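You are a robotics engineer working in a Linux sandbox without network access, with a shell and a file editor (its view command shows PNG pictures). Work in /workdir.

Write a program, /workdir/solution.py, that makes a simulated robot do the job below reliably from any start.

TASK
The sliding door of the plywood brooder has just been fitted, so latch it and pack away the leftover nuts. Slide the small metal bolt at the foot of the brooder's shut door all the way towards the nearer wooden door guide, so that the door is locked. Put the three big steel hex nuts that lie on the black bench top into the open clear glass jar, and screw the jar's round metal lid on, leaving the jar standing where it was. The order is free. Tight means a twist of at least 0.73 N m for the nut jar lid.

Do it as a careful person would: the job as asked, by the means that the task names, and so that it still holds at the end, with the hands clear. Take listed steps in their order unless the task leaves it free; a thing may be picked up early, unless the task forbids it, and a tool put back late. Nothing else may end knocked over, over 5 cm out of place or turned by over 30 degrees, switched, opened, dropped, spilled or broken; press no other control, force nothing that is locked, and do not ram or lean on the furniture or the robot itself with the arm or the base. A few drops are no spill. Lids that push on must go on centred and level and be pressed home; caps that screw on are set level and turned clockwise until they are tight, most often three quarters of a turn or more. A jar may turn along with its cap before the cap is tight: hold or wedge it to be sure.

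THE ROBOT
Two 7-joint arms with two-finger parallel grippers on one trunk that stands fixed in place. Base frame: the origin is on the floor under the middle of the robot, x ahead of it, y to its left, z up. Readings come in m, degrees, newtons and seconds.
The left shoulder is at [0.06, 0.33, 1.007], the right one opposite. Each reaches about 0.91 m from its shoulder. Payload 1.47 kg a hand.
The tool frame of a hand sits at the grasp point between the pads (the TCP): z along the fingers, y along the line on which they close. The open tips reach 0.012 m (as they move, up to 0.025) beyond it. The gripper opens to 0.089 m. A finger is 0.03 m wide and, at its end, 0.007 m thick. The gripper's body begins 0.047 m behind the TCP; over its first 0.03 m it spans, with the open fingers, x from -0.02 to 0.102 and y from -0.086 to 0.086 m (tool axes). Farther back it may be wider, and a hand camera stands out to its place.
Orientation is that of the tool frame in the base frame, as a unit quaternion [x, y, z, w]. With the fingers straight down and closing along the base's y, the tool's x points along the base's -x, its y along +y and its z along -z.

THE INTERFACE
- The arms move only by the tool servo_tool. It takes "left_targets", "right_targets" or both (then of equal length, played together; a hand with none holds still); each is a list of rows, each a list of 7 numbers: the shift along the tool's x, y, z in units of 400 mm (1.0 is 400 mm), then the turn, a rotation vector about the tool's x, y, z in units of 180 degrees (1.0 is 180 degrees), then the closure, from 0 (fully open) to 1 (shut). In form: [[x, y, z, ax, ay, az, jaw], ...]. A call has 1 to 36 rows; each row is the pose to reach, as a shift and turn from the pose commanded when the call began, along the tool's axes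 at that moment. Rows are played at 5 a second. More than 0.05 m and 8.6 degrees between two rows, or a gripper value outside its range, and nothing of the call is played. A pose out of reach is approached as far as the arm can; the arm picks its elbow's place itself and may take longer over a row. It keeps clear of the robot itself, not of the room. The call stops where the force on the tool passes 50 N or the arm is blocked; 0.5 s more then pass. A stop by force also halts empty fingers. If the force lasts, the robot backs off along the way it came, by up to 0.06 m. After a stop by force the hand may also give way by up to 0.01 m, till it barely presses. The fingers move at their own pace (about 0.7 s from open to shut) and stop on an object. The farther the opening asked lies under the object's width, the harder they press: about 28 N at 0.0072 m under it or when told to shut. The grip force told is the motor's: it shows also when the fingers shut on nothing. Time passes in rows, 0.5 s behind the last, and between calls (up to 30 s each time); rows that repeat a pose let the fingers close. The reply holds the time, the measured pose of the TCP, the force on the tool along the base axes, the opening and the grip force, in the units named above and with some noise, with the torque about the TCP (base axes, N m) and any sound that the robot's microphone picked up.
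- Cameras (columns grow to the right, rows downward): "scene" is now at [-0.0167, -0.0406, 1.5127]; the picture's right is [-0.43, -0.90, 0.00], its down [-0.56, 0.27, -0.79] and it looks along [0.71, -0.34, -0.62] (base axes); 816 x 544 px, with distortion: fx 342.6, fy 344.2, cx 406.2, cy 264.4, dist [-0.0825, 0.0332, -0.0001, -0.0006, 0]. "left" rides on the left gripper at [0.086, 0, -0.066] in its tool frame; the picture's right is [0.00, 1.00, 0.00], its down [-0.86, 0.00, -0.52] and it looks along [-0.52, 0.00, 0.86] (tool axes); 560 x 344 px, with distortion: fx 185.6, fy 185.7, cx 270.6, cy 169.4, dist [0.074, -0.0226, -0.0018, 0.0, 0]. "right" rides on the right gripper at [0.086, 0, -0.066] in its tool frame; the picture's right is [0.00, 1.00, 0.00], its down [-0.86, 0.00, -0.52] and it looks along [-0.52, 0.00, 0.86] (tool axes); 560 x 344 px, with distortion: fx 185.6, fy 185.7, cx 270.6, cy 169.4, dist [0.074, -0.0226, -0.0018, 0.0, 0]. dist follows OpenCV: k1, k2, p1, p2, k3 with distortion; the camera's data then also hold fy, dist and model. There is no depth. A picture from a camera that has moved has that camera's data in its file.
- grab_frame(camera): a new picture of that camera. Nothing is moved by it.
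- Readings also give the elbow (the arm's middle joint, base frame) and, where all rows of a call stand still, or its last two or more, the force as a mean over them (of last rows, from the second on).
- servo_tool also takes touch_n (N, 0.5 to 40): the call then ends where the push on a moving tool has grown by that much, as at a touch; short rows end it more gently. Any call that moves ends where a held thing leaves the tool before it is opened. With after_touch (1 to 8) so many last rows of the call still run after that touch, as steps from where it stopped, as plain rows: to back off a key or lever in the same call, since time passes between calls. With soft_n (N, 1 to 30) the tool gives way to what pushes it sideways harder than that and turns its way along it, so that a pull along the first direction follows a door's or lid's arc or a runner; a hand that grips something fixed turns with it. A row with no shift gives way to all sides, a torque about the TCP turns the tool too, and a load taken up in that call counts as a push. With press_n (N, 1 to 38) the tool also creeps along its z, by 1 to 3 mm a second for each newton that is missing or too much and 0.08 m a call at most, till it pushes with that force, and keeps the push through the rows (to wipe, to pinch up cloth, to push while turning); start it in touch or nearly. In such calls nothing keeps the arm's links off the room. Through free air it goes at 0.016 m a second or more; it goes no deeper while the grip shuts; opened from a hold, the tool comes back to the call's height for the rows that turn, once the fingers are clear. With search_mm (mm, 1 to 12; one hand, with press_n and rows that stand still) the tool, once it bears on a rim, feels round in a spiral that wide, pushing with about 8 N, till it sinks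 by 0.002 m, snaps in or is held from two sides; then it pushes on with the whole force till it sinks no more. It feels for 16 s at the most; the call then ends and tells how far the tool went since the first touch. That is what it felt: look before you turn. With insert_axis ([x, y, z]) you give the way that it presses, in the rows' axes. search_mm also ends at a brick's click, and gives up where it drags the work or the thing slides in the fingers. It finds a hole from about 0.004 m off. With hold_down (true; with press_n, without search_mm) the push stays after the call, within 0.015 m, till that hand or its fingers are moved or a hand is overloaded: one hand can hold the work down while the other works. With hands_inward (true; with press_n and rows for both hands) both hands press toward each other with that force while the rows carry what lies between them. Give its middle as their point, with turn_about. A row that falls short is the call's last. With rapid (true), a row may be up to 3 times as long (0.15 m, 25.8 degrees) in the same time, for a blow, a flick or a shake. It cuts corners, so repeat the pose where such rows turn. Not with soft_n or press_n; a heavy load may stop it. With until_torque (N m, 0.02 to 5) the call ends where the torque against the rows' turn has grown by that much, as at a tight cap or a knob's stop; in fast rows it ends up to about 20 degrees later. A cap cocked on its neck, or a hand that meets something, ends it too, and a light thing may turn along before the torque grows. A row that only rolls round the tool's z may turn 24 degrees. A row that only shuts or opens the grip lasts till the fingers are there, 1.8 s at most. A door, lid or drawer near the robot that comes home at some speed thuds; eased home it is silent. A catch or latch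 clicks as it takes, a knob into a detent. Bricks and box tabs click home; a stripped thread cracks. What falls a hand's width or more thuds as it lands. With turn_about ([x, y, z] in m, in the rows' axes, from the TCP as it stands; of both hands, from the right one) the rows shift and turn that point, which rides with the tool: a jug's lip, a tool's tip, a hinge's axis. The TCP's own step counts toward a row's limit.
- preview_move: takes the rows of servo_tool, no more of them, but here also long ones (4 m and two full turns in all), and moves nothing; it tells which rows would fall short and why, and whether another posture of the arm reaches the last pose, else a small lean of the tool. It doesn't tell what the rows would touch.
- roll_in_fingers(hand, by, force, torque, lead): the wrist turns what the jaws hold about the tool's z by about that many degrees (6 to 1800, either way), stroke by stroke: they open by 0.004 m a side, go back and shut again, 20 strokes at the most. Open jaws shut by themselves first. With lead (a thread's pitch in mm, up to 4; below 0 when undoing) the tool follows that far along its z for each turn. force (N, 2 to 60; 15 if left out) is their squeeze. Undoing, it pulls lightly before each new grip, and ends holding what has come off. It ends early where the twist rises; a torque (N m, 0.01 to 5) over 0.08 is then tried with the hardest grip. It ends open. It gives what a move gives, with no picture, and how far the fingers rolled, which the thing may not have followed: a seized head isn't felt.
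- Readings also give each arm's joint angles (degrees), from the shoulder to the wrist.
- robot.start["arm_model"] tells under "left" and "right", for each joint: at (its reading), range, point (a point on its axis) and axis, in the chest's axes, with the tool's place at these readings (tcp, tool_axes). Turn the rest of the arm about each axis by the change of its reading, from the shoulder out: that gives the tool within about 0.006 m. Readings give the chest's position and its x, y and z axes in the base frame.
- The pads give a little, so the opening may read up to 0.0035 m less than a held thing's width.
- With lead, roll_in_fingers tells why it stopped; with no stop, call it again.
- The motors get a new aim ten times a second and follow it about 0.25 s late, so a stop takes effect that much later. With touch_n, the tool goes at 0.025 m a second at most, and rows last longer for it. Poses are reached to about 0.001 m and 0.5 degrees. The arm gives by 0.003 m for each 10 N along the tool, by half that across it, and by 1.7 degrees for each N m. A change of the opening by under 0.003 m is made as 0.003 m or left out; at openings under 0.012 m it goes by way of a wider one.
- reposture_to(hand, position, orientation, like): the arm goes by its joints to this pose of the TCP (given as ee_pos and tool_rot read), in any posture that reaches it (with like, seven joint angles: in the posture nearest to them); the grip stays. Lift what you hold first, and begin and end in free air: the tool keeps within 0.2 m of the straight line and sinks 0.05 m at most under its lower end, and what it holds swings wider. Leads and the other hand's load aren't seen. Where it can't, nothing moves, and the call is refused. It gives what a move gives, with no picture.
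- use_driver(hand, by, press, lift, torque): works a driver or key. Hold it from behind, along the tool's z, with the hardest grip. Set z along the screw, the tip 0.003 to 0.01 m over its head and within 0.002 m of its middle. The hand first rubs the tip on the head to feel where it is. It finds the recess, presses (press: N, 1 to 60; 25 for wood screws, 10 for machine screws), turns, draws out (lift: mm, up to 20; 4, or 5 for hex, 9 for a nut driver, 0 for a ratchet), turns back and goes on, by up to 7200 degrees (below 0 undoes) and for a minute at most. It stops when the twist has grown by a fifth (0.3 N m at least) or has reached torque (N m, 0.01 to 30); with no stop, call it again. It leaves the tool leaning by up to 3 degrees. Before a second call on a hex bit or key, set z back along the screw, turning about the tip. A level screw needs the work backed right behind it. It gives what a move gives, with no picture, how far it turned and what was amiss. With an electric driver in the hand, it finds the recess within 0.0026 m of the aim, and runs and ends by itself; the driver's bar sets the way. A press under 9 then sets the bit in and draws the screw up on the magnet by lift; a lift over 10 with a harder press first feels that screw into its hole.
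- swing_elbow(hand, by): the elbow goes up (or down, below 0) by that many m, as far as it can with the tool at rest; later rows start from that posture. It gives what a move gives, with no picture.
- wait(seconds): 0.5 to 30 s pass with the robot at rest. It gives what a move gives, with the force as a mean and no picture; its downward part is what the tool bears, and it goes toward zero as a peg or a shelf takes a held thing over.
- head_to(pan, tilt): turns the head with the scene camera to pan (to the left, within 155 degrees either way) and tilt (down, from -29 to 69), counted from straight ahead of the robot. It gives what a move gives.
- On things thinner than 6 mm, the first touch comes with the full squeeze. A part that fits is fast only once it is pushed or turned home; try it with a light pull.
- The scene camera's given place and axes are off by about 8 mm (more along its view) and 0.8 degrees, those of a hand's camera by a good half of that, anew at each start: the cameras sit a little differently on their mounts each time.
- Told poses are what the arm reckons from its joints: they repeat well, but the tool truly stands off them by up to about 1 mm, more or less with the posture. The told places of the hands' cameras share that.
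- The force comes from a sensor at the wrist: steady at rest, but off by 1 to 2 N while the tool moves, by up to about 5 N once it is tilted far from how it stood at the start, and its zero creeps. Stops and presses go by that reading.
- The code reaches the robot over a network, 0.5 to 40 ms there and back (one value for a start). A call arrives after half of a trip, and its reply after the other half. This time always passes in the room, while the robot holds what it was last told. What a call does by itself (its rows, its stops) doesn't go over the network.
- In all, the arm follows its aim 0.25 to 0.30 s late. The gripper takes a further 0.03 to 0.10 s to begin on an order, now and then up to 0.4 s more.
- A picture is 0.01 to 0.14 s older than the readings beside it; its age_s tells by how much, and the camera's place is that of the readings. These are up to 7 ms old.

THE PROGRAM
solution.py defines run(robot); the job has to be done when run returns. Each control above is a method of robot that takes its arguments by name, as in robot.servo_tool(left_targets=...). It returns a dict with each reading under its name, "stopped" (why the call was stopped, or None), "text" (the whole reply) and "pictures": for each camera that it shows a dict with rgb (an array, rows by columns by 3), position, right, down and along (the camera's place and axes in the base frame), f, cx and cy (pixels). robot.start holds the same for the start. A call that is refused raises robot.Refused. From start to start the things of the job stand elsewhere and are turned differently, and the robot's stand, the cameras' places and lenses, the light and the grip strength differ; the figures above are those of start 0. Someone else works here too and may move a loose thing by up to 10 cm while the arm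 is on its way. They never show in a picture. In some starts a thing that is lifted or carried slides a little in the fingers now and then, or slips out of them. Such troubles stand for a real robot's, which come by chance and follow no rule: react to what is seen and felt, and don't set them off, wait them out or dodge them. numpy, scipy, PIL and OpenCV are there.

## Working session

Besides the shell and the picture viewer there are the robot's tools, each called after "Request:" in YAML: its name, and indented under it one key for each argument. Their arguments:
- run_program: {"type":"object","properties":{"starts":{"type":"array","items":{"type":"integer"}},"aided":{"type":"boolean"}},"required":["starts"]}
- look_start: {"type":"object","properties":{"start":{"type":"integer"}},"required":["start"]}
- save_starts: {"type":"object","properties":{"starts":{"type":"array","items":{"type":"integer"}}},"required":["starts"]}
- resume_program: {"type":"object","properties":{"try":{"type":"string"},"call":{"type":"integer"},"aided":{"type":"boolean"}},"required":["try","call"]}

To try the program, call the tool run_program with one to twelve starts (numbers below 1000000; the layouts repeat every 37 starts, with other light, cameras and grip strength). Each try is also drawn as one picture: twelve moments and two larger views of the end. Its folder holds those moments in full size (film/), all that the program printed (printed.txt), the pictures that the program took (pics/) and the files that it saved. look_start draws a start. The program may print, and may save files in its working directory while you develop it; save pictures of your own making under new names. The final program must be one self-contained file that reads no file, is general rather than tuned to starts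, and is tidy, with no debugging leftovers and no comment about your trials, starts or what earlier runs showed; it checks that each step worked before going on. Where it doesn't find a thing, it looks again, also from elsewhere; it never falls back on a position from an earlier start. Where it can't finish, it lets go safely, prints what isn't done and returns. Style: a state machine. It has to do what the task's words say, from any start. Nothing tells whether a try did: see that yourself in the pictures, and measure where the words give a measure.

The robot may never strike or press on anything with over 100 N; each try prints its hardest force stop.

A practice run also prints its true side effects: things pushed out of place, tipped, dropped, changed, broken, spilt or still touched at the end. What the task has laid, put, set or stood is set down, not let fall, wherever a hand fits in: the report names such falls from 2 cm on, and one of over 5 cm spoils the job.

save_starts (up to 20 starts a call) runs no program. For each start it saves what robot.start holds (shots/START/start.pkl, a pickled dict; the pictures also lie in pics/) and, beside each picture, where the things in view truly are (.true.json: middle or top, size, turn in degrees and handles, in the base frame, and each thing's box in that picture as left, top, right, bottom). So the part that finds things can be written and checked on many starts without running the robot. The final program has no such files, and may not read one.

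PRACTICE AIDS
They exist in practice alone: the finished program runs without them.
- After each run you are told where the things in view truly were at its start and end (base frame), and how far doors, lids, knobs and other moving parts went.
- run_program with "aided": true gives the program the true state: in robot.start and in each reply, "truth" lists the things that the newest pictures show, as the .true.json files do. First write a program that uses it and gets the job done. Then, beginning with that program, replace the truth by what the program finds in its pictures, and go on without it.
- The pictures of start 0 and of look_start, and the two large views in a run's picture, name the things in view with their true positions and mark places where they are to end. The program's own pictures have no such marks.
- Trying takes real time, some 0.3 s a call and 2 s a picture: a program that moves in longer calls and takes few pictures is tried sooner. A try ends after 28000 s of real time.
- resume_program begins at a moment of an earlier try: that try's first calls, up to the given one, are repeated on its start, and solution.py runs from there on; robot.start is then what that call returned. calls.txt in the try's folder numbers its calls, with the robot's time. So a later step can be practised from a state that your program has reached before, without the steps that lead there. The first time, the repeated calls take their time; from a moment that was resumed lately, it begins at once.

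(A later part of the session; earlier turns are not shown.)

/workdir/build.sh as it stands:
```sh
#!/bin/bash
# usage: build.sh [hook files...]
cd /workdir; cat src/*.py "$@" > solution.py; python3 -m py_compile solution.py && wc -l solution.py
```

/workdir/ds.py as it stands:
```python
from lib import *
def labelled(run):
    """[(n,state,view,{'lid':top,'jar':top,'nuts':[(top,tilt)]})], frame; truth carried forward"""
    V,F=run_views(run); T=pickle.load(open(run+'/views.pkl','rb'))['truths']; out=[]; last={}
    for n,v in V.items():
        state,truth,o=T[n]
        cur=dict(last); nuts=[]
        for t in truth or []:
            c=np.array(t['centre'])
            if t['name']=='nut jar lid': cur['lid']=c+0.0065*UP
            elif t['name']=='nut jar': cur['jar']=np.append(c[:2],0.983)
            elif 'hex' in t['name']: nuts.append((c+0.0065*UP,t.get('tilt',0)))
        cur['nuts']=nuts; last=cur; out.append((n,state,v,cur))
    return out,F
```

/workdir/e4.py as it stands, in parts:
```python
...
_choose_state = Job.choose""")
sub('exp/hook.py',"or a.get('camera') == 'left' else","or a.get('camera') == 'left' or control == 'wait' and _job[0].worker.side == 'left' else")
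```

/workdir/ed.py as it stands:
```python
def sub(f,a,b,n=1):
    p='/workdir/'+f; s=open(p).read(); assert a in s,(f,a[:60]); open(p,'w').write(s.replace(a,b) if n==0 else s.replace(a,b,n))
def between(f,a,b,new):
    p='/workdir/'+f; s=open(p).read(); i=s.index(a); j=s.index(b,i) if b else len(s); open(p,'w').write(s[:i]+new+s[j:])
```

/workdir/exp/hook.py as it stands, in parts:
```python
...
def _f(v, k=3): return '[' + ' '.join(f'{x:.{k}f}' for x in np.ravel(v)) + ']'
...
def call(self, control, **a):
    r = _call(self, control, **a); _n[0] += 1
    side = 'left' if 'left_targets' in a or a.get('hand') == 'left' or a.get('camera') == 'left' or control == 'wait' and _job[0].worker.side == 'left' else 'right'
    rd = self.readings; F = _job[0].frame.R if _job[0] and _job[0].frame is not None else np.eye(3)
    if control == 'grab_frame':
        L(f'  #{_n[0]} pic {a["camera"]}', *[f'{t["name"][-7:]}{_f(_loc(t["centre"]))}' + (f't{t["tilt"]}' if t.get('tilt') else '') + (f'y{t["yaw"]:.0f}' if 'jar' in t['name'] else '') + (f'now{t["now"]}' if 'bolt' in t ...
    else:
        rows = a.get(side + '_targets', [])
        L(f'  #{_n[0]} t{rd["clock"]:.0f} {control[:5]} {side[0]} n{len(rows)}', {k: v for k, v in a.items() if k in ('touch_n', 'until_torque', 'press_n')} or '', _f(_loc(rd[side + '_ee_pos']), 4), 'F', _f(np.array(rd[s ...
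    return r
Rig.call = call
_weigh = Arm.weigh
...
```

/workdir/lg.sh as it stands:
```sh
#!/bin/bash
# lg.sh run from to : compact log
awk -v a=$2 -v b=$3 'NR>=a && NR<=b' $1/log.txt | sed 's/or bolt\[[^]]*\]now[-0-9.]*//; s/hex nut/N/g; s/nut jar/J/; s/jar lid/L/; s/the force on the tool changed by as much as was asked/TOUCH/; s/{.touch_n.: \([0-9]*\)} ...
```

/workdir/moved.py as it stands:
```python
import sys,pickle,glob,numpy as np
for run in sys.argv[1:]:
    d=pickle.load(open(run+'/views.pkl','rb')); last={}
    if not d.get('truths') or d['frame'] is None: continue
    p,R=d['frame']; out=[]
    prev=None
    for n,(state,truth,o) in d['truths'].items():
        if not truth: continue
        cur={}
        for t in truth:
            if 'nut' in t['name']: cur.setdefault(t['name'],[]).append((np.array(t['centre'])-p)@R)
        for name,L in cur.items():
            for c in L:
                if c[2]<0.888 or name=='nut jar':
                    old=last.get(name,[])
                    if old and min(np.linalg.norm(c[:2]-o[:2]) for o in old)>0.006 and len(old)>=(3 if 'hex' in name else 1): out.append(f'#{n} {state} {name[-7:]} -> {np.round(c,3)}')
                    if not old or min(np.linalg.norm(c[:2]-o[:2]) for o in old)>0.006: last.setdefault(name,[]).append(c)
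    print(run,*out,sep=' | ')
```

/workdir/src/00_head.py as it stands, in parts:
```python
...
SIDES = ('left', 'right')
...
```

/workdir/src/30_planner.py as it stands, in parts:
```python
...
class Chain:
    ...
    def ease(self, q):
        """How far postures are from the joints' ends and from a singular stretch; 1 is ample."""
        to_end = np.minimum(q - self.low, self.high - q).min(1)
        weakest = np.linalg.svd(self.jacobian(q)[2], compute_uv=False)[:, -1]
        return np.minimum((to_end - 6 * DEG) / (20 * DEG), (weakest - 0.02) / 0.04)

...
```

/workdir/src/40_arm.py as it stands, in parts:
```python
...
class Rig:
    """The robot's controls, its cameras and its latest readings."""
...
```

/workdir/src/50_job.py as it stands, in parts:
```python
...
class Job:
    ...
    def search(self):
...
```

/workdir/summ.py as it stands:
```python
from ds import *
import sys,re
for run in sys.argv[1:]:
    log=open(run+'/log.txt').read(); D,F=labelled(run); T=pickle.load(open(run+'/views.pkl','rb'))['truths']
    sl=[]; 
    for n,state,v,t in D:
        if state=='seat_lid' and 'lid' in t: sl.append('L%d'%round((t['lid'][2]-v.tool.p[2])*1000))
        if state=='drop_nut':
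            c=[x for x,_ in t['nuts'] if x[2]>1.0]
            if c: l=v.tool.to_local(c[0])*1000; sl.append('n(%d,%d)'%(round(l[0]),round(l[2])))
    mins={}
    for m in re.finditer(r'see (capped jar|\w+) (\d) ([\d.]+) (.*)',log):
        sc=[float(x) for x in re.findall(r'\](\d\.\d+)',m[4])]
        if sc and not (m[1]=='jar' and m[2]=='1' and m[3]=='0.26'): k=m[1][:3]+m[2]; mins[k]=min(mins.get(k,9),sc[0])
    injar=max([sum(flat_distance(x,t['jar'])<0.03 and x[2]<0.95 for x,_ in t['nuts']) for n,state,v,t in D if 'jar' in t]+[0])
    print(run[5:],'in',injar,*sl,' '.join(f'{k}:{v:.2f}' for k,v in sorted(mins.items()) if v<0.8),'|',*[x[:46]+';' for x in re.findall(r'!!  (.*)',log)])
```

Request:
run_program:
  starts: [160,161,162,163,164,165,166,167,168,169,170,171]
  aided: true

```text
start 160: the program ran to its end; ended at 355 s after 172 calls; force stops 0; side effects: none; picture: runs/027_start160/film.png
truly, at the start (base frame, m): brooder door bolt middle [0.766, -0.296, 0.916], slid to 0.022 (shut 0.0, open 0.022); m-sixteen hex nut middle [0.721, -0.141, 0.886], turned -135.0 degrees; nut jar middle [0.6, -0.134, 0.931], turned -135.0 degrees; m-sixteen hex nut middle [0.777, -0.084, 0.886], turned -135.0 degrees; m-sixteen hex nut middle [0.636, -0.24, 0.886], turned -135.0 degrees
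truly, at the end (base frame, m): brooder door bolt middle [0.751, -0.312, 0.916], slid to -0.0 (shut 0.0, open 0.022); m-sixteen hex nut middle [0.593, -0.126, 0.903], turned -130.0 degrees; nut jar middle [0.599, -0.135, 0.931], turned -135.0 degrees; m-sixteen hex nut middle [0.612, -0.146, 0.899], turned -157.0 degrees; nut jar lid middle [0.599, -0.135, 0.981], turned -38.0 degrees; brooder door middle [0.829, -0.261, 1.038], slid to -0.0 (shut 0.0, open 0.25); vice jaw middle [0.627, 0.162, 0.821], slid to 0.096 (shut 0.0, open 0.1); vice handle middle [0.611, 0.178, 0.747], turned to 4320.0 degrees (shut 0.0, open 4500.0)
truly, parts that move: brooder door bolt slides from 0 (shut) to 22 (open) mm: 22 at the start, -0 to 22 on the way, -0 at the end; brooder door slides from 0 (shut) to 250 (open) mm: -0 at the start, -0 to -0 on the way, -0 at the end; vice jaw slides from 0 (shut) to 100 (open) mm: 96 at the start, 96 to 96 on the way, 96 at the end; vice handle turns from 0 (shut) to 4500 (open) degrees: 4320 at the start, 4320 to 4320 on the way, 4320 at the end
FETCH_NUT: the right hand was stopped in row 8 (right hand): the held thing left the tool; the commanded pose is now the measured one
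SURVEY: the right arm did not reach the posture asked
Done: door latched, nuts in the jar, lid tightened to 0.99 N m.

start 161: the program ran to its end; ended at 300 s after 147 calls; force stops 0; side effects: none; picture: runs/027_start161/film.png
truly, at the start (base frame, m): brooder door bolt middle [0.562, -0.247, 0.916], slid to 0.022 (shut 0.0, open 0.022); m-sixteen hex nut middle [0.517, -0.091, 0.886], turned -135.0 degrees; nut jar middle [0.397, -0.084, 0.931], turned -135.0 degrees; m-sixteen hex nut middle [0.573, -0.035, 0.886], turned -135.0 degrees; m-sixteen hex nut middle [0.432, -0.19, 0.886], turned -135.0 degrees; nut jar lid middle [0.496, 0.015, 0.886], turned -135.0 degrees; brooder door middle [0.625, -0.212, 1.038], slid to -0.0 (shut 0.0, open 0.25); vice jaw middle [0.521, 0.197, 0.821], slid to 0.096 (shut 0.0, open 0.1)
truly, at the end (base frame, m): brooder door bolt middle [0.547, -0.262, 0.916], slid to 0.0001 (shut 0.0, open 0.022); m-sixteen hex nut middle [0.378, -0.095, 0.899], turned 117.0 degrees; nut jar middle [0.395, -0.085, 0.931], turned -136.0 degrees; m-sixteen hex nut middle [0.404, -0.097, 0.898], turned -84.0 degrees; m-sixteen hex nut middle [0.404, -0.072, 0.89], turned -140.0 degrees; nut jar lid middle [0.395, -0.085, 0.981], turned -33.0 degrees; brooder door middle [0.625, -0.212, 1.038], slid to -0.0 (shut 0.0, open 0.25); vice jaw middle [0.521, 0.197, 0.821], slid to 0.096 (shut 0.0, open 0.1)
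truly, parts that move: brooder door bolt slides from 0 (shut) to 22 (open) mm: 22 at the start, -0 to 22 on the way, 0.1 at the end; brooder door slides from 0 (shut) to 250 (open) mm: -0 at the start, -0 to -0 on the way, -0 at the end; vice jaw slides from 0 (shut) to 100 (open) mm: 96 at the start, 96 to 96 on the way, 96 at the end; vice handle turns from 0 (shut) to 4500 (open) degrees: 4320 at the start, 4320 to 4320 on the way, 4320 at the end
Done: door latched, nuts in the jar, lid tightened to 0.95 N m.

start 162: the program ran to its end; ended at 289 s after 140 calls; force stops 0; side effects: none; picture: runs/027_start162/film.png
truly, at the start (base frame, m): brooder door bolt middle [0.622, 0.34, 0.916], slid to 0.022 (shut 0.0, open 0.022); m-sixteen hex nut middle [0.48, 0.418, 0.886], turned -90.0 degrees; nut jar middle [0.39, 0.338, 0.931], turned -90.0 degrees; m-sixteen hex nut middle [0.48, 0.498, 0.886], turned -90.0 degrees; m-sixteen hex nut middle [0.49, 0.288, 0.886], turned -90.0 degrees; nut jar lid middle [0.39, 0.478, 0.886], turned -90.0 degrees; brooder door middle [0.642, 0.409, 1.038], slid to -0.0 (shut 0.0, open 0.25)
truly, at the end (base frame, m): brooder door bolt middle [0.622, 0.318, 0.916], slid to -0.0 (shut 0.0, open 0.022); m-sixteen hex nut middle [0.374, 0.337, 0.903], turned -90.0 degrees; nut jar middle [0.39, 0.339, 0.931], turned -90.0 degrees; m-sixteen hex nut middle [0.406, 0.339, 0.898], turned -85.0 degrees; m-sixteen hex nut middle [0.382, 0.336, 0.89], turned -89.0 degrees; nut jar lid middle [0.39, 0.339, 0.981], turned 12.0 degrees; brooder door middle [0.642, 0.409, 1.038], slid to -0.0 (shut 0.0, open 0.25); vice jaw middle [0.279, 0.608, 0.821], slid to 0.096 (shut 0.0, open 0.1)
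truly, parts that move: brooder door bolt slides from 0 (shut) to 22 (open) mm: 22 at the start, -0 to 22 on the way, -0 at the end; brooder door slides from 0 (shut) to 250 (open) mm: -0 at the start, -0 to -0 on the way, -0 at the end; vice jaw slides from 0 (shut) to 100 (open) mm: 96 at the start, 96 to 96 on the way, 96 at the end; vice handle turns from 0 (shut) to 4500 (open) degrees: 4320 at the start, 4320 to 4320 on the way, 4320 at the end
Done: door latched, nuts in the jar, lid tightened to 0.96 N m.

start 163: the program ran to its end; ended at 289 s after 139 calls; force stops 0; side effects: none; picture: runs/027_start163/film.png
truly, at the start (base frame, m): brooder door bolt middle [0.697, -0.112, 0.916], slid to 0.022 (shut 0.0, open 0.022); m-sixteen hex nut middle [0.652, 0.044, 0.886], turned -135.0 degrees; nut jar middle [0.532, 0.051, 0.931], turned -135.0 degrees; m-sixteen hex nut middle [0.709, 0.101, 0.886], turned -135.0 degrees; m-sixteen hex nut middle [0.567, -0.055, 0.886], turned -135.0 degrees; nut jar lid middle [0.631, 0.15, 0.886], turned -135.0 degrees
truly, at the end (base frame, m): brooder door bolt middle [0.682, -0.127, 0.916], slid to -0.0 (shut 0.0, open 0.022); m-sixteen hex nut middle [0.543, 0.035, 0.9], turned -160.0 degrees; nut jar middle [0.532, 0.05, 0.931], turned -136.0 degrees; m-sixteen hex nut middle [0.53, 0.059, 0.903], turned -135.0 degrees; m-sixteen hex nut middle [0.529, 0.055, 0.89], turned -134.0 degrees; nut jar lid middle [0.532, 0.05, 0.981], turned -34.0 degrees; brooder door middle [0.76, -0.077, 1.038], slid to -0.0 (shut 0.0, open 0.25); vice jaw middle [0.592, 0.268, 0.821], slid to 0.096 (shut 0.0, open 0.1); vice handle middle [0.576, 0.284, 0.747], turned to 4320.0 degrees (shut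 0.0, open 4500.0)
truly, parts that move: brooder door bolt slides from 0 (shut) to 22 (open) mm: 22 at the start, -0 to 22 on the way, -0 at the end; brooder door slides from 0 (shut) to 250 (open) mm: -0 at the start, -0 to -0 on the way, -0 at the end; vice jaw slides from 0 (shut) to 100 (open) mm: 96 at the start, 96 to 96 on the way, 96 at the end; vice handle turns from 0 (shut) to 4500 (open) degrees: 4320 at the start, 4320 to 4320 on the way, 4320 at the end
Done: door latched, nuts in the jar, lid tightened to 0.98 N m.

start 164: the program ran to its end; ended at 305 s after 149 calls; force stops 0; side effects: none; picture: runs/027_start164/film.png
truly, at the start (base frame, m): brooder door bolt middle [0.671, -0.201, 0.916], slid to 0.022 (shut 0.0, open 0.022); m-sixteen hex nut middle [0.625, -0.045, 0.886], turned -135.0 degrees; nut jar middle [0.505, -0.038, 0.931], turned -135.0 degrees; m-sixteen hex nut middle [0.682, 0.011, 0.886], turned -135.0 degrees; m-sixteen hex nut middle [0.54, -0.144, 0.886], turned -135.0 degrees
truly, at the end (base frame, m): brooder door bolt middle [0.655, -0.216, 0.916], slid to 0.0 (shut 0.0, open 0.022); m-sixteen hex nut middle [0.491, -0.037, 0.903], turned -130.0 degrees; nut jar middle [0.504, -0.037, 0.931], turned -135.0 degrees; m-sixteen hex nut middle [0.491, -0.046, 0.916], turned -136.0 degrees; m-sixteen hex nut middle [0.501, -0.03, 0.89], turned -149.0 degrees; nut jar lid middle [0.504, -0.037, 0.981], turned -33.0 degrees; brooder door middle [0.733, -0.166, 1.038], slid to -0.0 (shut 0.0, open 0.25); vice jaw middle [0.521, 0.268, 0.821], slid to 0.096 (shut 0.0, open 0.1)
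truly, parts that move: brooder door bolt slides from 0 (shut) to 22 (open) mm: 22 at the start, -0 to 22 on the way, 0 at the end; brooder door slides from 0 (shut) to 250 (open) mm: -0 at the start, -0 to -0 on the way, -0 at the end; vice jaw slides from 0 (shut) to 100 (open) mm: 96 at the start, 96 to 96 on the way, 96 at the end; vice handle turns from 0 (shut) to 4500 (open) degrees: 4320 at the start, 4320 to 4320 on the way, 4320 at the end
Done: door latched, nuts in the jar, lid tightened to 0.97 N m.

start 165: the program ran to its end; ended at 332 s after 164 calls; force stops 0; side effects: none; picture: runs/027_start165/film.png
truly, at the start (base frame, m): brooder door bolt middle [0.741, -0.271, 0.916], slid to 0.022 (shut 0.0, open 0.022); m-sixteen hex nut middle [0.695, -0.115, 0.886], turned -135.0 degrees; nut jar middle [0.575, -0.108, 0.931], turned -135.0 degrees; m-sixteen hex nut middle [0.752, -0.059, 0.886], turned -135.0 degrees; m-sixteen hex nut middle [0.61, -0.214, 0.886], turned -135.0 degrees
truly, at the end (base frame, m): brooder door bolt middle [0.725, -0.286, 0.916], slid to 0.0 (shut 0.0, open 0.022); m-sixteen hex nut middle [0.565, -0.106, 0.903], turned -132.0 degrees; nut jar middle [0.575, -0.108, 0.931], turned -137.0 degrees; m-sixteen hex nut middle [0.567, -0.105, 0.916], turned -140.0 degrees; nut jar lid middle [0.575, -0.108, 0.981], turned -42.0 degrees; brooder door middle [0.803, -0.236, 1.038], slid to -0.0 (shut 0.0, open 0.25); vice jaw middle [0.592, 0.197, 0.821], slid to 0.096 (shut 0.0, open 0.1)
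truly, parts that move: brooder door bolt slides from 0 (shut) to 22 (open) mm: 22 at the start, -0 to 22 on the way, 0 at the end; brooder door slides from 0 (shut) to 250 (open) mm: -0 at the start, -0 to -0 on the way, -0 at the end; vice jaw slides from 0 (shut) to 100 (open) mm: 96 at the start, 96 to 96 on the way, 96 at the end; vice handle turns from 0 (shut) to 4500 (open) degrees: 4320 at the start, 4320 to 4320 on the way, 4320 at the end
Done: door latched, nuts in the jar, lid tightened to 0.95 N m.

start 166: the program ran to its end; ended at 313 s after 157 calls; force stops 0; side effects: none; picture: runs/027_start166/film.png
truly, at the start (base frame, m): brooder door bolt middle [0.702, -0.177, 0.916], slid to 0.022 (shut 0.0, open 0.022); m-sixteen hex nut middle [0.657, -0.022, 0.886], turned -135.0 degrees; nut jar middle [0.537, -0.015, 0.931], turned -135.0 degrees; m-sixteen hex nut middle [0.713, 0.035, 0.886], turned -135.0 degrees; m-sixteen hex nut middle [0.572, -0.121, 0.886], turned -135.0 degrees
truly, at the end (base frame, m): brooder door bolt middle [0.687, -0.193, 0.916], slid to -0.0 (shut 0.0, open 0.022); m-sixteen hex nut middle [0.537, 0.003, 0.899], turned -14.0 degrees; nut jar middle [0.534, -0.019, 0.931], turned -146.0 degrees; m-sixteen hex nut middle [0.519, -0.017, 0.89], turned 152.0 degrees; m-sixteen hex nut middle [0.549, -0.022, 0.89], turned -155.0 degrees; nut jar lid middle [0.534, -0.019, 0.981], turned -47.0 degrees; brooder door middle [0.765, -0.142, 1.038], slid to -0.0 (shut 0.0, open 0.25); vice jaw middle [0.592, 0.197, 0.821], slid to 0.096 (shut 0.0, open 0.1); vice handle middle [0.576, 0.214, 0.747], turned to 4320.0 degrees (shut 0.0, open 4500.0)
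truly, parts that move: brooder door bolt slides from 0 (shut) to 22 (open) mm: 22 at the start, -0 to 22 on the way, -0 at the end; brooder door slides from 0 (shut) to 250 (open) mm: -0 at the start, -0 to -0 on the way, -0 at the end; vice jaw slides from 0 (shut) to 100 (open) mm: 96 at the start, 96 to 96 on the way, 96 at the end; vice handle turns from 0 (shut) to 4500 (open) degrees: 4320 at the start, 4320 to 4320 on the way, 4320 at the end
Done: door latched, nuts in the jar, lid tightened to 1.01 N m.

start 167: the program ran to its end; ended at 376 s after 186 calls; force stops 0; side effects: none; picture: runs/027_start167/film.png
truly, at the start (base frame, m): brooder door bolt middle [0.794, -0.324, 0.916], slid to 0.022 (shut 0.0, open 0.022); m-sixteen hex nut middle [0.749, -0.169, 0.886], turned -135.0 degrees; nut jar middle [0.629, -0.162, 0.931], turned -135.0 degrees; m-sixteen hex nut middle [0.805, -0.112, 0.886], turned -135.0 degrees; m-sixteen hex nut middle [0.65, -0.254, 0.886], turned -135.0 degrees
truly, at the end (base frame, m): brooder door bolt middle [0.779, -0.34, 0.916], slid to 0.0 (shut 0.0, open 0.022); m-sixteen hex nut middle [0.612, -0.156, 0.903], turned -153.0 degrees; nut jar middle [0.629, -0.158, 0.931], turned -152.0 degrees; m-sixteen hex nut middle [0.644, -0.155, 0.898], turned -147.0 degrees; m-sixteen hex nut middle [0.619, -0.156, 0.89], turned -141.0 degrees; nut jar lid middle [0.629, -0.158, 0.981], turned -53.0 degrees; brooder door middle [0.857, -0.29, 1.038], slid to -0.0 (shut 0.0, open 0.25); vice jaw middle [0.627, 0.162, 0.821], slid to 0.096 (shut 0.0, open 0.1)
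truly, parts that move: brooder door bolt slides from 0 (shut) to 22 (open) mm: 22 at the start, -0 to 22 on the way, 0 at the end; brooder door slides from 0 (shut) to 250 (open) mm: -0 at the start, -0 to -0 on the way, -0 at the end; vice jaw slides from 0 (shut) to 100 (open) mm: 96 at the start, 96 to 96 on the way, 96 at the end; vice handle turns from 0 (shut) to 4500 (open) degrees: 4320 at the start, 4320 to 4320 on the way, 4320 at the end
FETCH_NUT: the right hand was stopped in row 5 (right hand): the held thing left the tool; the commanded pose is now the measured one
Done: door latched, nuts in the jar, lid tightened to 0.80 N m.

start 168: the program ran to its end; ended at 306 s after 148 calls; force stops 0; side effects: none; picture: runs/027_start168/film.png
truly, at the start (base frame, m): brooder door bolt middle [0.67, -0.2, 0.916], slid to 0.022 (shut 0.0, open 0.022); m-sixteen hex nut middle [0.624, -0.045, 0.886], turned -135.0 degrees; nut jar middle [0.504, -0.037, 0.931], turned -135.0 degrees; m-sixteen hex nut middle [0.681, 0.012, 0.886], turned -135.0 degrees; m-sixteen hex nut middle [0.54, -0.144, 0.886], turned -135.0 degrees; nut jar lid middle [0.603, 0.062, 0.886], turned -135.0 degrees
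truly, at the end (base frame, m): brooder door bolt middle [0.654, -0.216, 0.916], slid to 0.0 (shut 0.0, open 0.022); m-sixteen hex nut middle [0.496, -0.024, 0.89], turned 161.0 degrees; nut jar middle [0.504, -0.038, 0.931], turned -135.0 degrees; m-sixteen hex nut middle [0.505, -0.054, 0.903], turned -126.0 degrees; m-sixteen hex nut middle [0.513, -0.052, 0.89], turned 152.0 degrees; nut jar lid middle [0.504, -0.038, 0.981], turned -31.0 degrees; brooder door middle [0.733, -0.165, 1.038], slid to -0.0 (shut 0.0, open 0.25); vice jaw middle [0.521, 0.268, 0.821], slid to 0.096 (shut 0.0, open 0.1)
truly, parts that move: brooder door bolt slides from 0 (shut) to 22 (open) mm: 22 at the start, -0 to 22 on the way, 0 at the end; brooder door slides from 0 (shut) to 250 (open) mm: -0 at the start, -0 to -0 on the way, -0 at the end; vice jaw slides from 0 (shut) to 100 (open) mm: 96 at the start, 96 to 96 on the way, 96 at the end; vice handle turns from 0 (shut) to 4500 (open) degrees: 4320 at the start, 4320 to 4320 on the way, 4320 at the end
Done: door latched, nuts in the jar, lid tightened to 1.01 N m.

start 169: the program ran to its end; ended at 409 s after 209 calls; force stops 0; side effects: none; picture: runs/027_start169/film.png
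truly, at the start (base frame, m): brooder door bolt middle [0.583, -0.113, 0.916], slid to 0.022 (shut 0.0, open 0.022); m-sixteen hex nut middle [0.537, 0.043, 0.886], turned -135.0 degrees; nut jar middle [0.417, 0.05, 0.931], turned -135.0 degrees; m-sixteen hex nut middle [0.594, 0.099, 0.886], turned -135.0 degrees; m-sixteen hex nut middle [0.453, -0.056, 0.886], turned -135.0 degrees; brooder door middle [0.646, -0.078, 1.038], slid to -0.0 (shut 0.0, open 0.25)
truly, at the end (base frame, m): brooder door bolt middle [0.567, -0.129, 0.916], slid to -0.0 (shut 0.0, open 0.022); m-sixteen hex nut middle [0.41, 0.061, 0.912], turned -78.0 degrees; nut jar middle [0.413, 0.045, 0.931], turned -146.0 degrees; m-sixteen hex nut middle [0.428, 0.048, 0.9], turned -69.0 degrees; m-sixteen hex nut middle [0.401, 0.053, 0.89], turned -137.0 degrees; nut jar lid middle [0.413, 0.045, 0.981], turned -43.0 degrees; brooder door middle [0.646, -0.078, 1.038], slid to -0.0 (shut 0.0, open 0.25); vice jaw middle [0.521, 0.268, 0.821], slid to 0.096 (shut 0.0, open 0.1); vice handle middle [0.505, 0.284, 0.747], turned to 4320.0 degrees (shut 0.0, open 4500.0)
truly, parts that move: brooder door bolt slides from 0 (shut) to 22 (open) mm: 22 at the start, -0 to 22 on the way, -0 at the end; brooder door slides from 0 (shut) to 250 (open) mm: -0 at the start, -0 to -0 on the way, -0 at the end; vice jaw slides from 0 (shut) to 100 (open) mm: 96 at the start, 96 to 96 on the way, 96 at the end; vice handle turns from 0 (shut) to 4500 (open) degrees: 4320 at the start, 4320 to 4320 on the way, 4320 at the end
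FETCH_NUT: the left hand was stopped in row 9 (left hand): the held thing left the tool; the commanded pose is now the measured one
FETCH_NUT: the left hand was stopped in row 6 (left hand): the held thing left the tool; the commanded pose is now the measured one
Done: door latched, nuts in the jar, lid tightened to 0.97 N m.

start 170: the program ran to its end; ended at 307 s after 153 calls; force stops 0; side effects: none; picture: runs/027_start170/film.png
truly, at the start (base frame, m): brooder door bolt middle [0.729, -0.117, 0.916], slid to 0.022 (shut 0.0, open 0.022); m-sixteen hex nut middle [0.683, 0.038, 0.886], turned -135.0 degrees; nut jar middle [0.563, 0.045, 0.931], turned -135.0 degrees; m-sixteen hex nut middle [0.74, 0.095, 0.886], turned -135.0 degrees; m-sixteen hex nut middle [0.598, -0.061, 0.886], turned -135.0 degrees
truly, at the end (base frame, m): brooder door bolt middle [0.713, -0.133, 0.916], slid to -0.0 (shut 0.0, open 0.022); m-sixteen hex nut middle [0.575, 0.037, 0.897], turned -79.0 degrees; nut jar middle [0.563, 0.046, 0.931], turned -135.0 degrees; m-sixteen hex nut middle [0.543, 0.039, 0.9], turned -74.0 degrees; m-sixteen hex nut middle [0.561, 0.06, 0.89], turned -147.0 degrees; nut jar lid middle [0.563, 0.046, 0.981], turned -31.0 degrees; brooder door middle [0.791, -0.082, 1.038], slid to -0.0 (shut 0.0, open 0.25); vice jaw middle [0.592, 0.339, 0.821], slid to 0.096 (shut 0.0, open 0.1)
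truly, parts that move: brooder door bolt slides from 0 (shut) to 22 (open) mm: 22 at the start, -0 to 22 on the way, -0 at the end; brooder door slides from 0 (shut) to 250 (open) mm: -0 at the start, -0 to -0 on the way, -0 at the end; vice jaw slides from 0 (shut) to 100 (open) mm: 96 at the start, 96 to 96 on the way, 96 at the end; vice handle turns from 0 (shut) to 4500 (open) degrees: 4320 at the start, 4320 to 4320 on the way, 4320 at the end
Done: door latched, nuts in the jar, lid tightened to 1.01 N m.

start 171: the program ran to its end; ended at 334 s after 165 calls; force stops 0; side effects: none; picture: runs/027_start171/film.png
truly, at the start (base frame, m): brooder door bolt middle [0.736, -0.124, 0.916], slid to 0.022 (shut 0.0, open 0.022); m-sixteen hex nut middle [0.69, 0.031, 0.886], turned -135.0 degrees; nut jar middle [0.57, 0.038, 0.931], turned -135.0 degrees; m-sixteen hex nut middle [0.747, 0.088, 0.886], turned -135.0 degrees; m-sixteen hex nut middle [0.605, -0.068, 0.886], turned -135.0 degrees
truly, at the end (base frame, m): brooder door bolt middle [0.72, -0.14, 0.916], slid to -0.0 (shut 0.0, open 0.022); m-sixteen hex nut middle [0.582, 0.045, 0.903], turned -141.0 degrees; nut jar middle [0.568, 0.039, 0.931], turned -139.0 degrees; m-sixteen hex nut middle [0.555, 0.044, 0.9], turned -66.0 degrees; m-sixteen hex nut middle [0.579, 0.044, 0.89], turned -126.0 degrees; nut jar lid middle [0.568, 0.039, 0.981], turned -43.0 degrees; brooder door middle [0.798, -0.089, 1.038], slid to -0.0 (shut 0.0, open 0.25); vice jaw middle [0.592, 0.339, 0.821], slid to 0.096 (shut 0.0, open 0.1)
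truly, parts that move: brooder door bolt slides from 0 (shut) to 22 (open) mm: 22 at the start, -0 to 22 on the way, -0 at the end; brooder door slides from 0 (shut) to 250 (open) mm: -0 at the start, -0 to -0 on the way, -0 at the end; vice jaw slides from 0 (shut) to 100 (open) mm: 96 at the start, 96 to 96 on the way, 96 at the end; vice handle turns from 0 (shut) to 4500 (open) degrees: 4320 at the start, 4320 to 4320 on the way, 4320 at the end
Done: door latched, nuts in the jar, lid tightened to 0.89 N m.
```

```bash
cd /workdir && python3 summ.py runs/027_*; python3 moved.py runs/027_* | grep '|'; n=$(grep -n 'posture asked' runs/027_start160/log.txt | head -1 | cut -d: -f1); ./lg.sh runs/027_start160 $((n-5)) $((n+1)) 200 | sed 's/N\[[^]]*\]t*[0-9]*//g'; grep -n "reposture" runs/026_start158/calls.txt | sed -n 1,40p | grep -n "^9[5-8]\|:9[5-8]" | cut -c1-400; sed -n 95,99p runs/026_start158/calls.txt | cut -c1-420
```

```text
027_start160 in 3 n(0,15) n(-2,17) n(-8,17) L-10 jar1:0.71 jar3:0.68 nut1:0.77 | the right hand was stopped in row 8 (right han; the right arm did not reach the posture asked;
027_start161 in 3 n(1,15) n(1,14) n(2,15) L-7 cap1:0.58 cap3:0.75 jar1:0.76 jar3:0.66 nut3:0.55 |
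027_start162 in 3 n(0,14) n(0,15) n(0,15) L-7 cap3:0.78 jar3:0.69 |
027_start163 in 3 n(0,14) n(-4,17) n(-5,17) L-8 jar3:0.64 nut1:0.63 |
027_start164 in 3 n(0,13) n(1,15) n(-9,17) L-11 jar1:0.79 jar3:0.64 nut3:0.32 |
027_start165 in 3 n(0,15) n(-4,17) n(-10,19) L-11 jar1:0.70 jar3:0.66 nut1:0.54 nut3:0.35 |
027_start166 in 3 n(-4,16) n(-4,15) n(-9,17) L-7 cap3:0.69 jar1:0.77 jar3:0.62 nut3:0.39 |
027_start167 in 3 n(5,18) n(-4,18) n(-9,18) L-12 cap3:0.79 jar1:0.69 nut1:0.69 | the right hand was stopped in row 5 (right han;
027_start168 in 3 n(1,15) n(-7,18) n(-1,14) L-10 jar3:0.68 |
027_start169 in 3 n(0,14) n(0,15) n(-1,14) L-8 cap3:0.76 jar1:0.75 jar3:0.70 | the left hand was stopped in row 9 (left hand); the left hand was stopped in row 6 (left hand);
027_start170 in 3 n(-5,16) n(-9,15) n(-5,15) L-8 jar1:0.75 jar3:0.58 nut3:0.52 |
027_start171 in 3 n(-4,16) n(-4,16) n(-8,17) L-8 jar3:0.62 |
runs/027_start160 | #45 survey hex nut -> [0.086 0.165 0.886]
runs/027_start169 | #40 survey hex nut -> [-0.033  0.108  0.886] | #203 survey nut jar -> [-0.008  0.233  0.931]
== survey #79 t170 worker right
   plan cost 1.79 route 1 az 150 lean 5
  #80 t172 repos r n0  [.0093 .2375 1.0935] F [.0 .1 .2] Tz -.01 o.0375 g0  
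  #81 t174 repos r n0  [.0115 .2413 1.1228] F [.0 .1 .0] Tz -.01 o.0375 g0  
  #82 t176 repos r n0  [.0045 .2426 1.1439] F [-.1 .1 .2] Tz -.01 o.0375 g0  
!!  the right arm did not reach the posture asked
== recover #82 t176 worker right
5:96:96 195.6 s reposture_to
6:97:97 197.3 s reposture_to
95 193.3 s servo_tool
96 195.6 s reposture_to
97 197.3 s reposture_to
98 198.7 s servo_tool
99 200.0 s servo_tool
```

```bash
cd /workdir && cat > t23.py <<'EOF'
import re,glob,numpy as np
rows=[]
for f in sorted(glob.glob('runs/02[5-9]_*/log.txt')):
    L=open(f).read().split('\n')
    for i,l in enumerate(L):
        if l.startswith('   see nut 3') and 'stock' in L[i+1]:
            jar=np.array(re.search(r'jar \[(.*?)\]',L[i+1])[1].split(),float)
            for p,s in re.findall(r'\[(.*?)\]([\d.]+)',l):
                p=np.array(p.split(),float); rows.append((np.linalg.norm((p-jar)[:2]),float(s),f[5:17]))
near=[r for r in rows if r[0]<0.07]; far=sorted([r for r in rows if r[0]>=0.07],key=lambda r:r[1])
print('near jar',len(near),[(round(d*1000),s) for d,s,_ in sorted(near)[::-1][:25]])
print('far',len(far),[(round(d*1000),s,n) for d,s,n in far[:8]])
EOF
python3 t23.py
cat > e5.py <<'EOF'
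from ed import *
sub('exp/hook.py',"    return r\nRig.call = call","""    if control == 'reposture_to':
        arm = self.arms[SIDES.index(side)]; like = np.radians(a['like']); d = np.degrees(arm.q - like)
        L('   dev', f'{np.abs(d).max():.0f}', f'ease {arm.chain.ease(like[None])[0]:.2f}', _f(a['like'], 0), _f(d, 0) if np.abs(d).max() > 8 else '')
    return r
Rig.call = call""")
EOF
python3 e5.py; ./build.sh exp/hook.py
```

```text
near jar 15 [(22, 0.4), (19, 0.32), (19, 0.52), (17, 0.52), (17, 0.56), (17, 0.38), (16, 0.47), (16, 0.37), (16, 0.39), (15, 0.32), (15, 0.55), (15, 0.35), (13, 0.48), (8, 0.56), (2, 0.35)]
far 111 [(183, 0.64, '026_start152'), (118, 0.68, '026_start153'), (120, 0.71, '026_start153'), (109, 0.73, '025_start1/l'), (120, 0.73, '026_start152'), (183, 0.73, '026_start153'), (183, 0.74, '026_start151'), (183, 0.75, '027_start166')]
1536 solution.py
```

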